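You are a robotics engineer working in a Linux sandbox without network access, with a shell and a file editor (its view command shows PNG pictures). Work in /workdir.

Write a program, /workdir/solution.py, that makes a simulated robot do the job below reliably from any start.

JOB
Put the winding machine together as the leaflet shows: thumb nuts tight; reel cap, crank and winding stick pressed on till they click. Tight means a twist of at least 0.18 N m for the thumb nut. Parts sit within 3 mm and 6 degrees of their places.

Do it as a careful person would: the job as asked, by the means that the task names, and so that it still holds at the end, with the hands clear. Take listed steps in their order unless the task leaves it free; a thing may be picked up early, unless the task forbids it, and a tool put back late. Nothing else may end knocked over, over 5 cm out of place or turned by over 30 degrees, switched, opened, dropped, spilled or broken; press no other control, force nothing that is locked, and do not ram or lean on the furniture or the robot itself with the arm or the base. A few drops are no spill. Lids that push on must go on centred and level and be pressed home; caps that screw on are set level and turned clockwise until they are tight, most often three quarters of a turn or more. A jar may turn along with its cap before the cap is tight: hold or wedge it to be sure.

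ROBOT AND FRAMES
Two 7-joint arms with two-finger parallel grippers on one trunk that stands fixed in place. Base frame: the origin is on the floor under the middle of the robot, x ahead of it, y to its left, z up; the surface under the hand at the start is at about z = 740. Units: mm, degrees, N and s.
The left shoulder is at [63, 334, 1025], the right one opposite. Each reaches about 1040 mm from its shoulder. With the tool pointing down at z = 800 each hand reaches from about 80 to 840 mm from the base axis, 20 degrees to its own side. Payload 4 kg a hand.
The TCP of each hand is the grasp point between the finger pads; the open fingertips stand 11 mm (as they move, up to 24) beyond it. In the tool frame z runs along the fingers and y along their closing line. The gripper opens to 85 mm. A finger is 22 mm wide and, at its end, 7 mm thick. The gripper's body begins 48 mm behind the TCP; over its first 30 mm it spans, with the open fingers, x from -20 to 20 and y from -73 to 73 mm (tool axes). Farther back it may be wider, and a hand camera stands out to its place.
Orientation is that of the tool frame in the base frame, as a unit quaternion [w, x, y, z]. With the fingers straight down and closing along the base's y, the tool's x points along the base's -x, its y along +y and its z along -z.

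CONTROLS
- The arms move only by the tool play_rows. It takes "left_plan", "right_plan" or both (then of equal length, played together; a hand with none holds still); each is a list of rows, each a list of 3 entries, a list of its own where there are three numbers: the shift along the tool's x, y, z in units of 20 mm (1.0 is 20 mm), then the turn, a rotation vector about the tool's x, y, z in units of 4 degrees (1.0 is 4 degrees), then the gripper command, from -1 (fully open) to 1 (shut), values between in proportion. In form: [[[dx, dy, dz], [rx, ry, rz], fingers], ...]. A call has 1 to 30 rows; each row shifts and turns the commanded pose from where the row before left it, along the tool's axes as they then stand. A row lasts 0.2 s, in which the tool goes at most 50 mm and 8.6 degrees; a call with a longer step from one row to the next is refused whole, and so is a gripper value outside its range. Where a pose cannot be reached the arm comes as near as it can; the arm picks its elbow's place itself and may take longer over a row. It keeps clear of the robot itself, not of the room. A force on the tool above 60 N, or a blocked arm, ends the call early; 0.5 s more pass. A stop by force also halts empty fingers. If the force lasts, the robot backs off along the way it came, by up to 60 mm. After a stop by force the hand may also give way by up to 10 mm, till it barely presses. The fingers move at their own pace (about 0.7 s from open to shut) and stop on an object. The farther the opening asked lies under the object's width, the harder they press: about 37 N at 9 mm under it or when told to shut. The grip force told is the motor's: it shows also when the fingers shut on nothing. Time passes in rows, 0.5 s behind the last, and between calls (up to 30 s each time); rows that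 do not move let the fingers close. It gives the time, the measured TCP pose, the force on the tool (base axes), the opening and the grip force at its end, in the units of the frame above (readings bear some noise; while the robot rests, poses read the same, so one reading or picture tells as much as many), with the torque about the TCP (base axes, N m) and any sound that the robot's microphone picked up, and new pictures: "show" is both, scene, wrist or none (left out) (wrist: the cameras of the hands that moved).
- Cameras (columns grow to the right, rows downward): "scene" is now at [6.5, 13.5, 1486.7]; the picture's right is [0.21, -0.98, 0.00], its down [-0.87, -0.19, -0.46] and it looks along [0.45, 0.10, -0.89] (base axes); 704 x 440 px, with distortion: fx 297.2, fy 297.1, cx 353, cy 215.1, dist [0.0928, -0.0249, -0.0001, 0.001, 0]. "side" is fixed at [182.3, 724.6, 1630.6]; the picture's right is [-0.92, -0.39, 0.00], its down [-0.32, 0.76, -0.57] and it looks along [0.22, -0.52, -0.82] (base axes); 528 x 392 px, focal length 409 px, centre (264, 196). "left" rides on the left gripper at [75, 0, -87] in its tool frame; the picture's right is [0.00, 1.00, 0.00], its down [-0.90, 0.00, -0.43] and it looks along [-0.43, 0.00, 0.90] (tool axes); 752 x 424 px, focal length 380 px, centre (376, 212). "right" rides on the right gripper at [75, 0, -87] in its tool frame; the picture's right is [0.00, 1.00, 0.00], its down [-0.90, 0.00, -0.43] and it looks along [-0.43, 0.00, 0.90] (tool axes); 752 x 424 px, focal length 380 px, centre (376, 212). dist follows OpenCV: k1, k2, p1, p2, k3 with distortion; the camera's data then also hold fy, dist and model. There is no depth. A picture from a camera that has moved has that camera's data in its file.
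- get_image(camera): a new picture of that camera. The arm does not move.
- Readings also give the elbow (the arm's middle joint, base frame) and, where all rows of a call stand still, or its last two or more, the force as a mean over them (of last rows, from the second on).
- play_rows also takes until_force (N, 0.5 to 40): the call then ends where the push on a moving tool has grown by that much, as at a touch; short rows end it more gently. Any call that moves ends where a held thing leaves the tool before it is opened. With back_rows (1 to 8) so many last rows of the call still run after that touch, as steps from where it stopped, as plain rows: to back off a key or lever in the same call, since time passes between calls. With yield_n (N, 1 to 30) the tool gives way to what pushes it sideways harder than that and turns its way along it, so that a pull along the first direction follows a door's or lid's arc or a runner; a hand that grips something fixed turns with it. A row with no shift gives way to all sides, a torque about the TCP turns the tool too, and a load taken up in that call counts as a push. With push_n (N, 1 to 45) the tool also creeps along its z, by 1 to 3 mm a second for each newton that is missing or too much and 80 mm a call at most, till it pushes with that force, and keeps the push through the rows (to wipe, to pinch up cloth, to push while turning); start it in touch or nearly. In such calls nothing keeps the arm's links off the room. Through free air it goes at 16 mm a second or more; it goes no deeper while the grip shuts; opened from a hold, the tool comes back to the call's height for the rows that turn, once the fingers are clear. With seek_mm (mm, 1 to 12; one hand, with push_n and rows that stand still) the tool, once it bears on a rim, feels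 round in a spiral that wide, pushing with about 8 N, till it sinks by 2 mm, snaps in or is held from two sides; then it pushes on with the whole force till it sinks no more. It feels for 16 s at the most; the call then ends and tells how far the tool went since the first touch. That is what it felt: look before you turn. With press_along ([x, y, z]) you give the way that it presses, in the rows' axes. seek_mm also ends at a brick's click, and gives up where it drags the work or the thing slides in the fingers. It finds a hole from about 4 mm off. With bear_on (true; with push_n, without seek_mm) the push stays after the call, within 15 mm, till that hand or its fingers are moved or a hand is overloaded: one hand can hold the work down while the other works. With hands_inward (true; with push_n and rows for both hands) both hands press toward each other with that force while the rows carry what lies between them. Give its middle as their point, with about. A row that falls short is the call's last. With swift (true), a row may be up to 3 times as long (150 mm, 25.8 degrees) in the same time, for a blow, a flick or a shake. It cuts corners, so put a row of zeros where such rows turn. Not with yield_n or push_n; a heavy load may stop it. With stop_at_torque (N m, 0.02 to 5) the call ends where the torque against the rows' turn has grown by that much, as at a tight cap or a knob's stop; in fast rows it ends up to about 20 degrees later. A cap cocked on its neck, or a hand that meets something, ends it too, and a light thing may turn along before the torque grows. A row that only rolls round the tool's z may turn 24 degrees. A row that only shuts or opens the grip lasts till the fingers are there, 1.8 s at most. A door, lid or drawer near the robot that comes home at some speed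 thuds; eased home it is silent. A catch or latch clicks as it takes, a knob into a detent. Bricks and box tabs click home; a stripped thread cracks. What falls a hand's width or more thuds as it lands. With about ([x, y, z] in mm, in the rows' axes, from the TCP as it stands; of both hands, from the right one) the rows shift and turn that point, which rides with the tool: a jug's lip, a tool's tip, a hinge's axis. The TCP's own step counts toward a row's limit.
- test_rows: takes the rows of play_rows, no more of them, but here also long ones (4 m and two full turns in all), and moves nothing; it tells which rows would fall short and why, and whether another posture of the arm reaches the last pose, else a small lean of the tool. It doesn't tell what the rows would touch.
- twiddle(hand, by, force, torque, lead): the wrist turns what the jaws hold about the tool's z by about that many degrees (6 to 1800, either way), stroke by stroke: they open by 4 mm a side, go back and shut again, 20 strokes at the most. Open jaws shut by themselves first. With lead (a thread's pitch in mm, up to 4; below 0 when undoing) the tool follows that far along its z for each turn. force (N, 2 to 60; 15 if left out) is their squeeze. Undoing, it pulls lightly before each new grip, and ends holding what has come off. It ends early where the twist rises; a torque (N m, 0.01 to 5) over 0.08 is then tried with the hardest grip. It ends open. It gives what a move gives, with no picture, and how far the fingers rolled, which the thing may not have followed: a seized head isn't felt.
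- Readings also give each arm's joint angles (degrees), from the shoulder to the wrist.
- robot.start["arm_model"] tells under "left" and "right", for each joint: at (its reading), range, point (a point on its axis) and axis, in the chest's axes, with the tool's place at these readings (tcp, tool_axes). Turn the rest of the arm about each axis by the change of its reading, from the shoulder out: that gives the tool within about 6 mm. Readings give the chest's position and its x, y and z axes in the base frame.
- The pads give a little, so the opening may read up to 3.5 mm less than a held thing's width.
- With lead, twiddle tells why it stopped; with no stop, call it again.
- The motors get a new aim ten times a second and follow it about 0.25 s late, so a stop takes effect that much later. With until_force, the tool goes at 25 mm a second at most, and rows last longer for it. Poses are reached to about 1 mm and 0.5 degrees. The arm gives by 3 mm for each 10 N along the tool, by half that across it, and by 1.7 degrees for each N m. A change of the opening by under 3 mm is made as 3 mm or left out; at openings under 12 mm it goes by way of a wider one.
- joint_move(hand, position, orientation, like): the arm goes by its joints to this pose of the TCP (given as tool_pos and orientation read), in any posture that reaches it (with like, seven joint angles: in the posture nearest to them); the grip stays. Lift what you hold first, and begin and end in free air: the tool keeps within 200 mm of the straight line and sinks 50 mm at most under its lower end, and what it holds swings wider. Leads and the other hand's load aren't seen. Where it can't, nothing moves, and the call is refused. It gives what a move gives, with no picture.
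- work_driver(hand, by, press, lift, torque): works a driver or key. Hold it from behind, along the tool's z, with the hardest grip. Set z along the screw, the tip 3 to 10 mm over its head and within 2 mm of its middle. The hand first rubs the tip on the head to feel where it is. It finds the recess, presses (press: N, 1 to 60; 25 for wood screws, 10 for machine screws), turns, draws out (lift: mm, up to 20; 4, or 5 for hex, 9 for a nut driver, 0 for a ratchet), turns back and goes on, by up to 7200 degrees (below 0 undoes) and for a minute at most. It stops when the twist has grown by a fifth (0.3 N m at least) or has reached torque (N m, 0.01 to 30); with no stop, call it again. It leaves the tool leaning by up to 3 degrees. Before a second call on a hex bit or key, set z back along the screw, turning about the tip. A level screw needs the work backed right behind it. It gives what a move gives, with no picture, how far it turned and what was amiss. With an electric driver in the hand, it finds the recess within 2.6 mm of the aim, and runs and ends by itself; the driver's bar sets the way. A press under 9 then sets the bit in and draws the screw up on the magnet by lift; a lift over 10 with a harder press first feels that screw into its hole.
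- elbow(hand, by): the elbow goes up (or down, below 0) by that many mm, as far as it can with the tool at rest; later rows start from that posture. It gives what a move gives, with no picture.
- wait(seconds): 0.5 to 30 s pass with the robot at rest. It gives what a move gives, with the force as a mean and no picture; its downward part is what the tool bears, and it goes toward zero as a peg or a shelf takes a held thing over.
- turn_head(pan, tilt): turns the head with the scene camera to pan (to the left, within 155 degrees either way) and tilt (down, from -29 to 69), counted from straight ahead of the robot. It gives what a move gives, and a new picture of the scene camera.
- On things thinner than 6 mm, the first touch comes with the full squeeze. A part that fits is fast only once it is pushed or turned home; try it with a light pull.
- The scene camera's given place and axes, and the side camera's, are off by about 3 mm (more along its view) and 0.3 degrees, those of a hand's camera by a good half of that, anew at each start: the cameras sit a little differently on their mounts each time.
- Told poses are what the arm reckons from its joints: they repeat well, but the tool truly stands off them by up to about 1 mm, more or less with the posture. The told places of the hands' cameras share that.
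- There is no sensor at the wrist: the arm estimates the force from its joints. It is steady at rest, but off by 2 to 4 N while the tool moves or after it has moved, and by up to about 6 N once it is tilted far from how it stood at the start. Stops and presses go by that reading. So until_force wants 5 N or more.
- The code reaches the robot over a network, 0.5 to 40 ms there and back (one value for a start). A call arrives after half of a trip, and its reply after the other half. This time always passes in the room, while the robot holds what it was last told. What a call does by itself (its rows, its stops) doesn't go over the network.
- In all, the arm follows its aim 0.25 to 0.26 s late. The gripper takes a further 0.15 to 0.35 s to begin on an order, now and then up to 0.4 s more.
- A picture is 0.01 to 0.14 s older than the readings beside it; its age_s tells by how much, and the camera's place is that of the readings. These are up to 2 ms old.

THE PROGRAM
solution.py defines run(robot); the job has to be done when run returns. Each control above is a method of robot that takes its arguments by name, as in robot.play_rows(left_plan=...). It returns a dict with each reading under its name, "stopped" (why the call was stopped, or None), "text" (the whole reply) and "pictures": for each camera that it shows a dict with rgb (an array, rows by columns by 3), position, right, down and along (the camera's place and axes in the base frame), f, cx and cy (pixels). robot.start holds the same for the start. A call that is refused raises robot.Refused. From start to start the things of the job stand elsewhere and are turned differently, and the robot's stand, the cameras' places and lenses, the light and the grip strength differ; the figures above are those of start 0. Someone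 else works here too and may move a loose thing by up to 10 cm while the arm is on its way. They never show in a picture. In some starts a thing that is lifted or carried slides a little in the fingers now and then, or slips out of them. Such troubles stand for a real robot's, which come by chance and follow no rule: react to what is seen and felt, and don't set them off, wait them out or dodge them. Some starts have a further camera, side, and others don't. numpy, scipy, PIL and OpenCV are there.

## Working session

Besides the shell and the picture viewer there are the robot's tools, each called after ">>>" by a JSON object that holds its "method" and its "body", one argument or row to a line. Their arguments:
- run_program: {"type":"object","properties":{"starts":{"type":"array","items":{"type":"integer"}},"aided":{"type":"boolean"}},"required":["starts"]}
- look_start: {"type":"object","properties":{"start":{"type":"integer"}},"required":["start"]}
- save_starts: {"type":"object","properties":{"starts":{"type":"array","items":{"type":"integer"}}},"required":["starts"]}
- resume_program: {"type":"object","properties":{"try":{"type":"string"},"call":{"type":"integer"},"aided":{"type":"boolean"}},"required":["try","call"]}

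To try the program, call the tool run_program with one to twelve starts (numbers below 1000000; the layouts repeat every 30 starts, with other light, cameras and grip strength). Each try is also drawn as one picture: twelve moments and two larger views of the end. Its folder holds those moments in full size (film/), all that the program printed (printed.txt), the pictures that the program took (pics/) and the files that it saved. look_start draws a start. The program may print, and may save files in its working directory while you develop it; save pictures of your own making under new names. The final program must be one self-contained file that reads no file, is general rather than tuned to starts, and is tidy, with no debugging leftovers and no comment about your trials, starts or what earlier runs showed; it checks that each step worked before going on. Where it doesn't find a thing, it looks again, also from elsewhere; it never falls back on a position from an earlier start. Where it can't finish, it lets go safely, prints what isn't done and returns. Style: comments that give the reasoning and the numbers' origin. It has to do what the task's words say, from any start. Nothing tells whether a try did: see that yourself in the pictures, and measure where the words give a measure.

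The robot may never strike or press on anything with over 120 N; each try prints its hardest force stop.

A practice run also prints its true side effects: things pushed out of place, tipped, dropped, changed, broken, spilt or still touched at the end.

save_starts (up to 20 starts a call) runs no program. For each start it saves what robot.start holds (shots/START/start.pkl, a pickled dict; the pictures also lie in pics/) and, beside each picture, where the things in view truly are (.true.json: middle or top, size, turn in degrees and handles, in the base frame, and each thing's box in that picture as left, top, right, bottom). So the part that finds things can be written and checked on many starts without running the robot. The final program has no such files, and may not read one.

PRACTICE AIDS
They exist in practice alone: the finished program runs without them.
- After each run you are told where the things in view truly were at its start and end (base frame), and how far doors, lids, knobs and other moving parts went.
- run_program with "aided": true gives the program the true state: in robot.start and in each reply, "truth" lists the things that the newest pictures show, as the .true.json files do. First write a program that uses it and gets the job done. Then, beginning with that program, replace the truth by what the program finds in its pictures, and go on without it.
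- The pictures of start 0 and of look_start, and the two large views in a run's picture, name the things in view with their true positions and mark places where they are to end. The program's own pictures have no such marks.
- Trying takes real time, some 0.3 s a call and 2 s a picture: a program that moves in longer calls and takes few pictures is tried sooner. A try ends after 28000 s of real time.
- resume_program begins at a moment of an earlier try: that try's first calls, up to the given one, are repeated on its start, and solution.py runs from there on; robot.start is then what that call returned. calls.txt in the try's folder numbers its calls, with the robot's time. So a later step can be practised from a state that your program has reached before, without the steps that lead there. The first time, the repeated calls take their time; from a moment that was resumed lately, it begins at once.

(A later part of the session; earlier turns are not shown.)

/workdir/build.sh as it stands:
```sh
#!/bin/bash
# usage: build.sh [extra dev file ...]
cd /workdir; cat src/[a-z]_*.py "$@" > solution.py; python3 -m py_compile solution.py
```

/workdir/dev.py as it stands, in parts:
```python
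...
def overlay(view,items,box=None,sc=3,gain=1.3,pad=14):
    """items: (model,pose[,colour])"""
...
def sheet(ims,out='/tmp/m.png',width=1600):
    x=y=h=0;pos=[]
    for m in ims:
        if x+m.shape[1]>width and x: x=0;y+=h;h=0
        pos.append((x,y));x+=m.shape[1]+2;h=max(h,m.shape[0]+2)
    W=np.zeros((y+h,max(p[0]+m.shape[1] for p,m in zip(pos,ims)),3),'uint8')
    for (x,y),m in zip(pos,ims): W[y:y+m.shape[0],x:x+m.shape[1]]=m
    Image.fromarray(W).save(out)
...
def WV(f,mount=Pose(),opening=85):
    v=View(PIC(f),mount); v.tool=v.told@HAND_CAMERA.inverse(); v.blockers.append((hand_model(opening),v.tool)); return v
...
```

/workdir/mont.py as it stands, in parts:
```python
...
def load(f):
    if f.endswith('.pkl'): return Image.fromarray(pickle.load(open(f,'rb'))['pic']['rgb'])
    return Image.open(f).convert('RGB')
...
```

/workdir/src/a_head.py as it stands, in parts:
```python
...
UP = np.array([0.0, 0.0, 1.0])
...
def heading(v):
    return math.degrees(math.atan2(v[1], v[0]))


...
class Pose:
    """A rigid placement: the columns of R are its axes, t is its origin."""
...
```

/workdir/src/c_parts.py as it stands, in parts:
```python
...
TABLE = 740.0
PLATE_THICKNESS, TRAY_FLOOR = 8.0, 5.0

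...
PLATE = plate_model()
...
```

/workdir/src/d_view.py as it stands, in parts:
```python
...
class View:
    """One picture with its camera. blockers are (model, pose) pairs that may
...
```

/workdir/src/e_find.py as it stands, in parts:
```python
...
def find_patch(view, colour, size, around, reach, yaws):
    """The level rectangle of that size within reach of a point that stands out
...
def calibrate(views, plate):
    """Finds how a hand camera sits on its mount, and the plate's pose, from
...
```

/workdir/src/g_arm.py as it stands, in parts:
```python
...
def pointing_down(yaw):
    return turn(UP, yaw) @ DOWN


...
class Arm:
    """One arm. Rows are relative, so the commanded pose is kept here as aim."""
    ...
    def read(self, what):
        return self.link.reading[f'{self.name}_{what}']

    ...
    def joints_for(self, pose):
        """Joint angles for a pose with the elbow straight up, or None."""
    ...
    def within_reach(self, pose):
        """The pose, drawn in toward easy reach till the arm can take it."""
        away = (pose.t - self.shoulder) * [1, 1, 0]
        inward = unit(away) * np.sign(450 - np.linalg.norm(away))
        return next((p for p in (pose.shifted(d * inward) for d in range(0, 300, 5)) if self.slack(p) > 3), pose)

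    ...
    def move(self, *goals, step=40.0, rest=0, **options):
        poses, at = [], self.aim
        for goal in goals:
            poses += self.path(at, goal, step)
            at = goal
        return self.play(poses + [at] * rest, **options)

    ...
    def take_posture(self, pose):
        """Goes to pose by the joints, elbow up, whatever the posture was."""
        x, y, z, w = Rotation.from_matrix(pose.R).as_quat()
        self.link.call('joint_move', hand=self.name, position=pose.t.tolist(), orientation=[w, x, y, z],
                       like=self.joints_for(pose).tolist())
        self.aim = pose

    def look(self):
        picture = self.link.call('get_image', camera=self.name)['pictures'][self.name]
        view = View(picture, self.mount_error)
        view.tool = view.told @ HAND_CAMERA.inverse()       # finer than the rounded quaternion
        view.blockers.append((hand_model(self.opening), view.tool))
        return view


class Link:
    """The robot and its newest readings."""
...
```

```bash
cd /workdir; cut -c1-330 runs/008_start16/printed.txt | sed 's/; the commanded pose now lies.*//; s/[a-z]* joints allow a turn about the tool.s z of: [^|]*|//' | head -120
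```

```text
left [-1.8  0.6  1.1] [526.1   6.5 748. ] -90.44 0.53
right [-0.1 -1.4 -1.9] [525.6   9.2 748. ] -90.02 0.85

== spindle wheel right seen [-0.7 -0.6 -2.3] sup 0.77
 grip None w 12.0 40.9 F [-1.2  0.4  0.9] held [ 0.9  0.  42.4] fit [ 1.6  0.3 42.4] 0.71
 hover w 12.0 fit [ 1.2  0.3 42.4] pin shift [ 0.35 -0.1   0.38] 0.82 err [-0.7 -0.2  0.5]
 down [0.3 0.4 3.1] F [-2.5  0.2  4. ] right joints allow a turn about the tool's z of: [260.0, -150.0]
 seen at [ 0.5 -0.2  2.4] 0.78

== idler wheel right seen [-0.2 -0.9 -1.8] sup 0.67
 grip None w 37.6 41.0 F [-1.6  0.   1.9] held [-0.8  0.  25.6] fit [ 0.5  0.3 25.6] 0.65
 hover w 37.6 fit [ 0.5  0.2 25.6] pin shift [ 0.22 -0.04  0.1 ] 0.86 err [-0.8  0.5  0.1]
 down [0.2 0.6 3.3] F [-2.   0.8  6.9] right joints allow a turn about the tool's z of: [270.0, -150.0]
 seen at [ 0.5 -0.3  1.6] 0.72

== drive wheel right seen [-0.7 -1.2 -3.1] sup 0.77
 grip None w 12.0 41.2 F [-2.5  0.8  1.3] held [-0.4  0.  43.3] fit [ 0.3  0.3 43.3] 0.72
 hover w 12.0 fit [ 0.3  0.5 43.3] pin shift [ 0.31 -0.15  0.5 ] 0.86 err [-1.3  0.9 -0. ]
 down [-0.2  0.9  1.8] F [-1.9 -0.6  5.6] right joints allow a turn about the tool's z of: [280.0, -150.0]
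 seen at [0.7 0.3 1.1] 0.78

== sleeve left seen [ 2.1 -1.9 -0.6] sup 0.61
 grip None w 18.1 40.1 F [ 0.5 -0.5 -1.4] held [-0.8  0.  28.5] fit [-0.5  0.1 28.5] 0.41
 hover w 18.1 fit [-1.3  0.3 28.5] pin shift [0.29 0.9  0.01] 0.42 err [-0.3 -0.   0.2]
 down [-1.2  0.2 39.9] F [ 1.7 -2.2  1.2]  stopped in row 7 (left hand): the force on the tool changed by as much as was asked
 seek [-1.8  0.1  1.4] [ 2.7 -1.2  1.9]  the left tool went since the first touch: [-0.4, 0.6, -38.6] | stopped in row 3 (left hand): it sank and bears again, or is held from two sides; the commanded pose is now the measured one
 seen at [-0.4  2.2  3.2] 0.67

== sleeve left seen [ 1.9 -2.3 -0.3] sup 0.51
 grip None w 18.1 40.8 F [ 2.2 -1.3 -0.2] held [ 0.4  0.  27.8] fit [ 0.   0.2 27.8] 0.45
 hover w 18.1 fit [ 0.8  0.1 27.8] pin shift [ 1.36 -0.36  0.01] 0.47 err [1.1 0.6 0.3]
 down [-0.6  1.1 29.5] F [5.4 0.6 0.2]  stopped in row 13 (left hand): the force on the tool changed by as much as was asked
 seek [-1.2  1.4  1.9] [2.6 1.2 2.2]  the left tool went since the first touch: [0.8, 0.4, -27.5] | stopped in row 3 (left hand): it sank and bears again, or is held from two sides; the commanded pose is now the measured one
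 seen at [-0.4  3.5  2.6] 0.67

== bridge bar right seen [-0.8  0.2 -0.4] sup 0.87
 grip None w 27.9 40.9 F [-0.4  1.   2. ] held [-0.3  0.  23.9] fit [ 1.2  0.1 23.9] 0.86
 hover w 27.9 fit [ 1.1  0.2 23.9] pin shift [ 0.06 -0.04  0.21] 0.85 err [-2.3 -0.   0.4]
 down [-0.3  0.7 21.5] F [-2.8  0.3  5.2] right joints allow a turn about the tool's z of: [270.0, -150.0]
 seen at [-0.2 -0.  20.9] 0.73

== thumb nut left seen [ 1.6 -2.5  0.4] sup 0.59
 grip None w 25.6 41.0 F [ 1.7 -1.6 -0.6] held [ 0.5  0.  27.8] fit [-0.3  0.1 27.8] 0.31
 hover w 25.6 fit [ 0.5 -0.7 27.8] pin shift [0.19 0.78 0.05] 0.45 err [ 0.9  0.1 -0.8]
 down [-0.7  0.5 40.8] F [ 1.5 -0.9 -0.9]  stopped in row 7 (left hand): the force on the tool changed by as much as was asked
 twiddle [-3.6  0.6 40.8] 38.4 [-0.01, 0.56, 0.0] fingers rolled: 850.0 | strokes: 6
 twiddle [-3.3  3.4 43.2] 0.0 [0.12, 0.21, 0.01] fingers rolled: 540.0 | strokes: 4 | stopped: the grip shut on nothing
 twiddle [-3.3  3.4 43.2] 0.0 [0.15, 0.21, 0.0] fingers rolled: 0.0 | strokes: 0 | stopped: the jaws are shut, and hold nothing
 seen at [-0.2  0.2 27.9] 0.18

== thumb nut left seen [ 2.  -2.5  0. ] sup 0.6
 grip None w 25.6 40.6 F [ 2.4 -2.3 -0.5] held [-0.2  0.  27.9] fit [-1.1  0.1 27.9] 0.33
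 hover w 25.6 fit [-0.5 -0.5 27.9] pin shift [ 1.76 -0.23  0.07] 0.51 err [ 0.1 -0.1  0.4]
 down [-1.2  1.5 37.1] F [3.6 0.3 0.6]  stopped in row 9 (left hand): the force on the tool changed by as much as was asked
 twiddle [-3.6  1.3 33.5] 38.4 [0.25, 0.44, 0.08] fingers rolled: 850.0 | strokes: 6
 twiddle [-3.3  2.  33. ] 38.4 [0.15, 0.08, 0.09] fingers rolled: 710.0 | strokes: 5
 twiddle [-4.2  0.8 31.4] 38.8 [0.07, 0.09, 0.14] fingers rolled: 604.0 | strokes: 6 | stopped: the twist at the wrist rose to the torque asked for
 seen at [ 0.7 -0.4 26.6] 0.31

== disc left seen [ 1.  -3.   0.4] sup 0.59
 grip None w 26.0 41.2 F [ 2.4  0.5 -0.1] held [-0.5  0.  26.4] fit [-1.4 -0.4 26.4] 0.32
 hover w 26.0 fit [-0.7 -0.5 26.4] pin shift [ 1.43  1.91 -0.65] 0.6 err [0.5 0.7 0.3]
 down [0.2 0.  2.4] F [ 3.3 -0.4 -0.7]  stopped in row 28 (left hand): the force on the tool changed by as much as was asked
 seek [-0.6  1.1  2.4] [ 0.9 -0.6 -1.8]  the left tool went since the first touch: [1.2, 0.9, 0.0] | stopped in row 3 (left hand): it sank and bears again, or is held from two sides; the commanded pose is now the measured one
 seen at [-0.2  2.8  3.3] 0.73

== disc left seen [ 0.9 -2.8  0.2] sup 0.59
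 grip None w 26.0 41.0 F [ 3.  -1.7 -0.9] held [-0.1  0.  25.7] fit [-0.5 -0.5 25.7] 0.29
 hover w 26.0 fit [-0.6 -0.8 25.7] pin shift [ 0.76  2.33 -0.21] 0.52 err [ 0.4  0.2 -0.4]
 down [-0.1  0.1 10.1] F [ 2.2 -1.4  1.1]  stopped in row 24 (left hand): the force on the tool changed by as much as was asked
 seek [-1.1  0.8 10.1] [ 1.9 -1.4  0.2]  the left tool went since the first touch: [1.0, 0.9, 0.0] | stopped in row 3 (left hand): it sank and bears again, or is held from two sides; the commanded pose is now the measured one
 seen at [-0.3  2.9 10.9] 0.79

== spring left seen [ 0.8 -2.6 -0.2] sup 0.58
 grip None w 13.1 40.9 F [ 1.7 -1.2 -0.3] held [-0.8  0.  27.3] fit [-0.8  0.2 27.3] 0.51
 hover w 13.1 fit [-1.   0.1 27.3] pin shift [ 1.5  -0.88 -0.67] 0.55 err [ 0.9 -0.2  0.1]
 down [-0.2  0.2 17.7] F [ 0.5 -1.5  1. ]  stopped in row 20 (left hand): the force on the tool changed by as much as was asked
 seen at [-0.  -0.1 16.2] 0.39

== thumb nut left seen [ 2.  -2.4  0.1] sup 0.59
 grip None w 26.0 40.4 F [ 2.  -0.9 -2.3] held [-0.5  0.  28. ] fit [-1.2 -0.2 28. ] 0.38
 hover w 26.0 fit [-1.1 -0.4 28. ] pin shift [ 0.86  2.92 -0.34] 0.53 err [ 0.2 -0.1 -0.1]
 down [-0.5  0.2 41.3] F [ 1.9 -0.7  1. ]  stopped in row 8 (left hand): the force on the tool changed by as much as was asked
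 twiddle [-3.2  0.7 39. ] 38.8 [0.33, 0.23, 0.09] fingers rolled: 860.0 | strokes: 6
 twiddle [-2.3  1.1 36.2] 38.8 [0.05, 0.38, 0.1] fingers rolled: 900.0 | strokes: 6
 twiddle [-3.3  0.2 35.4] 39.5 [0.0, -0.01, 0.19] fingers rolled: 399.0 | strokes: 5 | stopped: the twist at the wrist rose to the torque asked for
 seen at [-2.8  2.5 33.2] 0.72

== roller left seen [ 1.8 -2.8  1.1] sup 0.61
 grip None w 19.9 40.5 F [ 1.9 -0.3 -1.1] held [-0.   0.  24.9] fit [ 0.1  0.  24.9] 0.36
 hover w 19.9 fit [-0.   0.2 24.9] pin shift [-0.44  1.14  0.01] 0.28 err [-0.8  0.5  0.2]
 down [-0.2  0.6  3.2] F [ 1.5 -0.9  1. ]  stopped in row 19 (left hand): the force on the tool changed by as much as was asked
 seek [0.2 0.9 3. ] [-0.7  1.5  9.5]  the left tool went since the first touch: [0.2, -0.9, -0.2]
 seen at [-0.   2.5  3.1] 0.68

== reel left seen [ 1.9 -2.4  0.8] sup 0.59
 grip stopped in row 4 (left hand): the force on the tool changed by as much as was asked
 hover w 0.0 fit [ 3.3  0.2 28.2] pin shift [0. 0. 0.] 0.0 err [0. 0. 0.]
Traceback (most recent call last):
  File "solution.py", line 747, in run
    settle(a, goal(top + 6))
    ~~~~~~^^^^^^^^^^^^^^^^^^
  File "solution.py", line 714, in settle
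    a.play([a.aim.shifted(e)] * 3)
    ~~~~~~^^^^^^^^^^^^^^^^^^^^^^^^
  File "solution.py", line 629, in play
    stopped = self.link.call('play_rows', **{f'{self.name}_plan': rows}, **options)['stopped']
              ~~~~~~~~~~~~~~^^^^^^^^^^^^^^^^^^^^^^^^^^^^^^^^^^^^^^^^^^^^^^^^^^^^^^^
  File "solution.py", line 668, in call
    reply = getattr(self.robot, control)(**arguments)
Refused: row 1 steps farther than a row can; nothing moved
```

View /workdir/runs/008_start16/film.png

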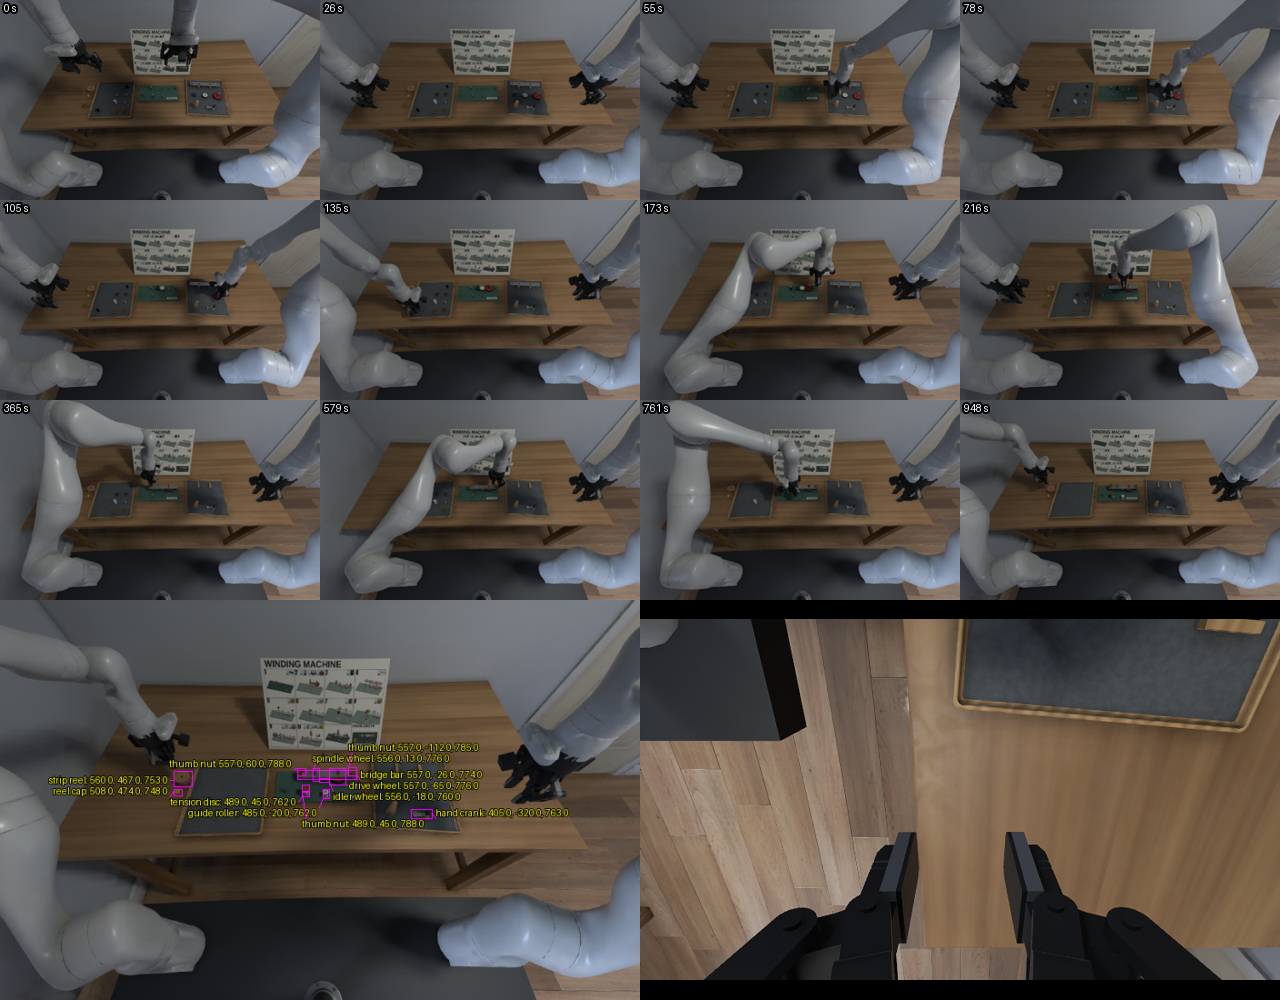

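```bash
cd /workdir
awk '{printf "%s:%s:%s ", $1,$2,substr($4,1,4)}' runs/008_start16/calls.txt | fold -w 200; echo; ls -l --time-style=full-iso runs/008_start16/pics/*.png | awk '{print substr($7,1,8),$9}' | sed 's/runs.*pics.//' | tr '\n' ' ' | fold -w 200; echo;  ls -l --time-style=full-iso runs/007_start*/film.png runs/007_start*/pics/009_left.png | awk '{print substr($7,1,8),$9}'
```

```text
1:4.8:join 2:7.7:join 3:9.0:play 4:12.7:play 5:12.7:get_ 6:16.3:play 7:16.3:get_ 8:19.9:play 9:19.9:get_ 10:24.8:play 11:26.3:play 12:30.1:play 13:30.1:get_ 14:33.6:play 15:33.6:get_ 16:37.2:play 17:3
7.2:get_ 18:42.2:play 19:45.2:play 20:45.2:get_ 21:46.7:play 22:46.8:get_ 23:48.5:play 24:51.2:play 25:52.3:play 26:53.4:play 27:55.3:play 28:55.4:get_ 29:59.0:play 30:59.0:get_ 31:60.4:play 32:61.5:p
lay 33:65.0:play 34:67.0:play 35:68.7:play 36:68.7:get_ 37:72.1:play 38:72.1:get_ 39:73.9:play 40:73.9:get_ 41:75.6:play 42:77.7:play 43:78.8:play 44:79.9:play 45:82.0:play 46:82.1:get_ 47:85.9:play 4
8:85.9:get_ 49:87.2:play 50:88.3:play 51:91.9:play 52:93.8:play 53:95.5:play 54:95.6:get_ 55:99.4:play 56:99.4:get_ 57:101.0:play 58:101.0:get_ 59:102.7:play 60:105.4:play 61:106.5:play 62:107.7:play 
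63:109.8:play 64:109.8:get_ 65:113.8:play 66:113.9:get_ 67:115.2:play 68:116.3:play 69:119.8:play 70:121.8:play 71:123.5:play 72:123.5:get_ 73:127.3:play 74:129.4:play 75:129.5:get_ 76:131.2:play 77:1
31.2:get_ 78:132.9:play 79:135.2:play 80:136.3:play 81:137.5:play 82:139.6:play 83:139.6:get_ 84:143.8:play 85:143.8:get_ 86:145.1:play 87:146.2:play 88:148.2:play 89:152.8:play 90:154.3:play 91:156.5
:play 92:156.5:get_ 93:159.1:play 94:159.1:get_ 95:160.8:play 96:160.9:get_ 97:162.5:play 98:164.8:play 99:165.9:play 100:167.1:play 101:169.2:play 102:169.2:get_ 103:173.2:play 104:173.2:get_ 105:174
.5:play 106:175.7:play 107:178.7:play 108:182.9:play 109:184.4:play 110:186.5:play 111:186.6:get_ 112:190.3:play 113:194.2:play 114:194.2:get_ 115:196.0:play 116:196.0:get_ 117:198.2:play 118:200.2:pl
ay 119:201.3:play 120:202.4:play 121:204.5:play 122:204.6:get_ 123:208.4:play 124:208.4:get_ 125:209.7:play 126:210.8:play 127:215.8:play 128:217.5:play 129:219.4:play 130:219.4:get_ 131:222.8:play 13
2:225.3:play 133:225.4:get_ 134:227.1:play 135:227.1:get_ 136:228.8:play 137:230.7:play 138:231.8:play 139:233.0:play 140:235.1:play 141:235.1:get_ 142:239.5:play 143:239.5:get_ 144:240.8:play 145:241
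.9:play 146:243.8:play 147:306.2:twid 148:364.9:twid 149:366.9:twid 150:368.7:play 151:370.4:play 152:370.4:get_ 153:373.6:play 154:373.6:get_ 155:375.4:play 156:375.4:get_ 157:377.0:play 158:379.0:pl
ay 159:380.1:play 160:382.2:play 161:382.3:get_ 162:386.7:play 163:386.7:get_ 164:388.0:play 165:389.1:play 166:391.4:play 167:454.0:twid 168:513.3:twid 169:578.6:twid 170:579.9:play 171:581.6:play 17
2:581.6:get_ 173:585.4:play 174:585.5:get_ 175:587.2:play 176:587.2:get_ 177:588.9:play 178:590.8:play 179:591.9:play 180:593.0:play 181:595.0:play 182:595.0:get_ 183:598.6:play 184:598.6:get_ 185:599
.9:play 186:601.0:play 187:607.2:play 188:615.1:play 189:616.6:play 190:618.7:play 191:618.8:get_ 192:621.5:play 193:621.6:get_ 194:623.3:play 195:623.4:get_ 196:625.0:play 197:626.9:play 198:628.0:pl
ay 199:629.2:play 200:631.3:play 201:631.3:get_ 202:634.5:play 203:634.5:get_ 204:635.8:play 205:636.9:play 206:642.3:play 207:650.3:play 208:651.9:play 209:654.0:play 210:654.0:get_ 211:656.8:play 21
2:656.8:get_ 213:658.6:play 214:658.6:get_ 215:660.2:play 216:662.3:play 217:663.5:play 218:664.6:play 219:666.7:play 220:666.7:get_ 221:669.9:play 222:670.0:get_ 223:671.3:play 224:672.4:play 225:676
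.9:play 226:678.4:play 227:680.3:play 228:680.4:get_ 229:683.2:play 230:683.2:get_ 231:684.9:play 232:685.0:get_ 233:686.6:play 234:688.5:play 235:689.6:play 236:690.8:play 237:692.9:play 238:692.9:ge
t_ 239:696.3:play 240:696.3:get_ 241:698.6:play 242:761.2:twid 243:833.4:twid 244:884.7:twid 245:886.0:play 246:887.7:play 247:887.8:get_ 248:890.8:play 249:890.8:get_ 250:892.5:play 251:892.5:get_ 25
2:894.2:play 253:896.7:play 254:897.9:play 255:899.0:play 256:900.9:play 257:900.9:get_ 258:904.7:play 259:904.7:get_ 260:906.0:play 261:907.2:play 262:911.5:play 263:928.6:play 264:930.4:play 265:932
.3:play 266:932.3:get_ 267:936.7:play 268:936.8:get_ 269:938.5:play 270:938.5:get_ 271:940.2:play 272:941.6:play 273:943.5:play 274:944.6:play 275:946.1:play 276:946.2:get_ 277:947.5:play 278:947.5:ge
t_ 
00:00:00 000_left.png 00:00:00 000_right.png 00:00:00 000_scene.png 00:00:00 000_side.png 00:00:00 007_left.png 00:00:00 009_left.png 00:00:00 012_left.png 00:00:00 017_right.png 00:00:00 020_right.pn
g 00:00:00 022_right.png 00:00:00 026_right.png 00:00:00 028_right.png 00:00:00 036_right.png 00:00:00 038_right.png 00:00:00 046_right.png 00:00:00 049_right.png 00:00:00 051_right.png 00:00:00 058_r
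ight.png 00:00:00 061_right.png 00:00:00 068_right.png 00:00:00 071_right.png 00:00:00 073_right.png 00:00:00 080_right.png 00:00:00 083_right.png 00:00:00 090_right.png 00:00:00 094_left.png 00:00:00
 096_left.png 00:00:00 103_left.png 00:00:00 106_left.png 00:00:00 114_left.png 00:00:00 116_left.png 00:00:00 118_left.png 00:00:00 125_left.png 00:00:00 128_left.png 00:00:00 136_left.png 00:00:00 1
40_right.png 00:00:00 142_right.png 00:00:00 149_right.png 00:00:00 151_right.png 00:00:00 158_right.png 00:00:00 161_left.png 00:00:00 164_left.png 00:00:00 170_left.png 00:00:00 173_left.png 00:00:0
0 184_left.png 00:00:00 186_left.png 00:00:00 188_left.png 00:00:00 193_left.png 00:00:00 196_left.png 00:00:00 208_left.png 00:00:00 210_left.png 00:00:00 212_left.png 00:00:00 218_left.png 00:00:00 
220_left.png 00:00:00 228_left.png 00:00:00 230_left.png 00:00:00 232_left.png 00:00:00 238_left.png 00:00:00 240_left.png 00:00:00 248_left.png 00:00:00 250_left.png 00:00:00 252_left.png 00:00:00 25
8_left.png 00:00:00 260_left.png 00:00:00 266_left.png 00:00:00 268_left.png 00:00:00 271_left.png 00:00:00 277_left.png 00:00:00 279_left.png 00:00:00 289_left.png 00:00:00 291_left.png 00:00:00 293_
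left.png 00:00:00 299_left.png 00:00:00 301_left.png 00:00:00 309_left.png 00:00:00 311_left.png 00:00:00 313_left.png 00:00:00 319_left.png 00:00:00 321_left.png 
00:00:00 runs/007_start1/film.png
00:00:00 runs/007_start1/pics/009_left.png
00:00:00 runs/007_start5/film.png
00:00:00 runs/007_start5/pics/009_left.png
00:00:00 runs/007_start8/film.png
00:00:00 runs/007_start8/pics/009_left.png
```

```bash
cd /workdir; sed -i 's/PLATE_THICKNESS, TRAY_FLOOR = 8.0, 5.0/PLATE_THICKNESS, TRAY_FLOOR = 10.0, 5.0/' src/c_parts.py; cat > t_cal.py <<'E'
from dev import *
ims=[]
for run in ['runs/008_start16']:
    d=pickle.load(open(f'shots/{run.split("start")[1]}/start.pkl','rb')); sv=View(d['pictures']['scene'])
    p,c=find_patch(sv,greenness,(280,130),(560,0,750),350,range(-120,-59,3)); print(p.t)
    for hand in ('left','right'):
        V=[WV(f) for f in sorted(glob.glob(f'{run}/pics/*_{hand}.png'))[1:4]]
        m,pl,s=calibrate(V,p); print(hand,m.t.round(1),pl.t.round(1),s)
        ims+=[overlay(v,[(PLATE,pl)],(0,0,752,424),1) for v in V]
sheet([ims[i] for i in (0,3,1,4,2,5)])
E
python3 t_cal.py
```

```text
[518.   3. 750.]
left [-2.1 -0.9 -0.4] [524.4   6.5 750. ] 0.486833554423044
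right [ 0.5  1.1 -2.8] [523.9   8.4 750. ] 0.659664658765236
```

View /tmp/m.png

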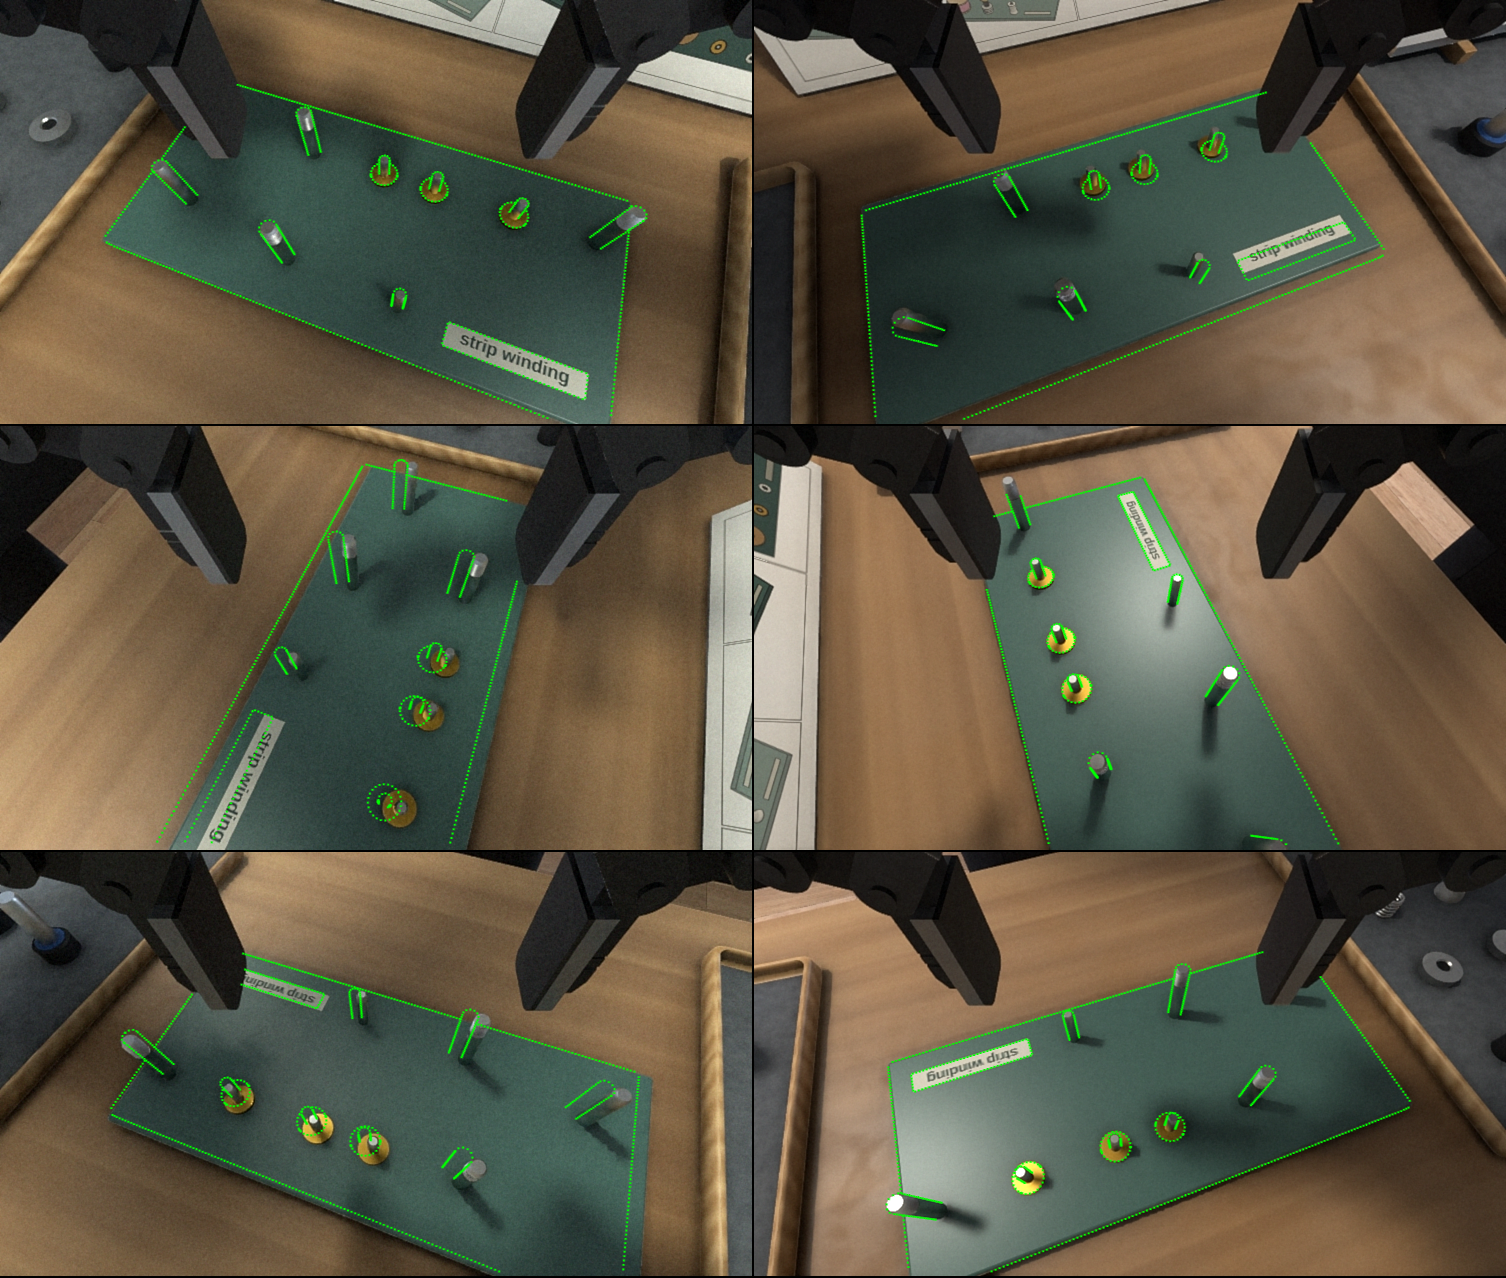

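```bash
cd /workdir; cat > x2.py <<'E'

import pickle, time
def run(robot):
    t0 = time.time()
    L = Link(robot); A = {n: Arm(L, n) for n in ('left', 'right')}
    scene = View(robot.start['pictures']['scene'])
    plate, c = find_patch(scene, greenness, (280, 130), (560, 0, 750), 350, range(-120, -59, 3))
    out = {'plate0': (plate.t, plate.R)}
    for n, a in A.items():
        try:
            a.take_posture(Pose((380, 380 * a.side, 1080), pointing_down(90 * a.side)))
        except robot.Refused as e:
            print('REFUSED', n, e)
        d = np.array(a.read('joint angles')) - a.joints_for(a.aim)
        if np.abs(d).max() > 15 or L.reading['stopped']: print(n, 'posture off', d.round(), L.reading['stopped'])
    for n, a in A.items():
        park = Pose((350, 450 * a.side, 980), pointing_down(90 * a.side))
        for yaw in (200, 110, 20):
            R = pointing_down(yaw * a.side)
            a.move(a.within_reach(Pose(plate.t * [1, 1, 0] + 865 * UP + 10 * R[:, 0], R)), rest=3)
            a.look()
        tray, c = find_patch(scene, greyness, (240, 266), plate((-310 * a.side, -10, -5)), 90, range(-114, -65, 2))
        out[n] = dict(tray=(tray.t, tray.R))
        yaw0 = heading(tray.R[:, 0]) + 90
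        for x in (-100, 0, 100, 200):
            p = a.within_reach(Pose(tray((-a.side * x, 0, 150)), pointing_down(90 * a.side + yaw0)))
            a.move(p, rest=3); a.look()
        if n == 'left': a.move(park)
    pickle.dump(out, open('cal.pkl', 'wb'))
    print('wall', round(t0 % 10000), round(time.time() % 10000))
E
./build.sh x2.py
```

```text
(no output)
```

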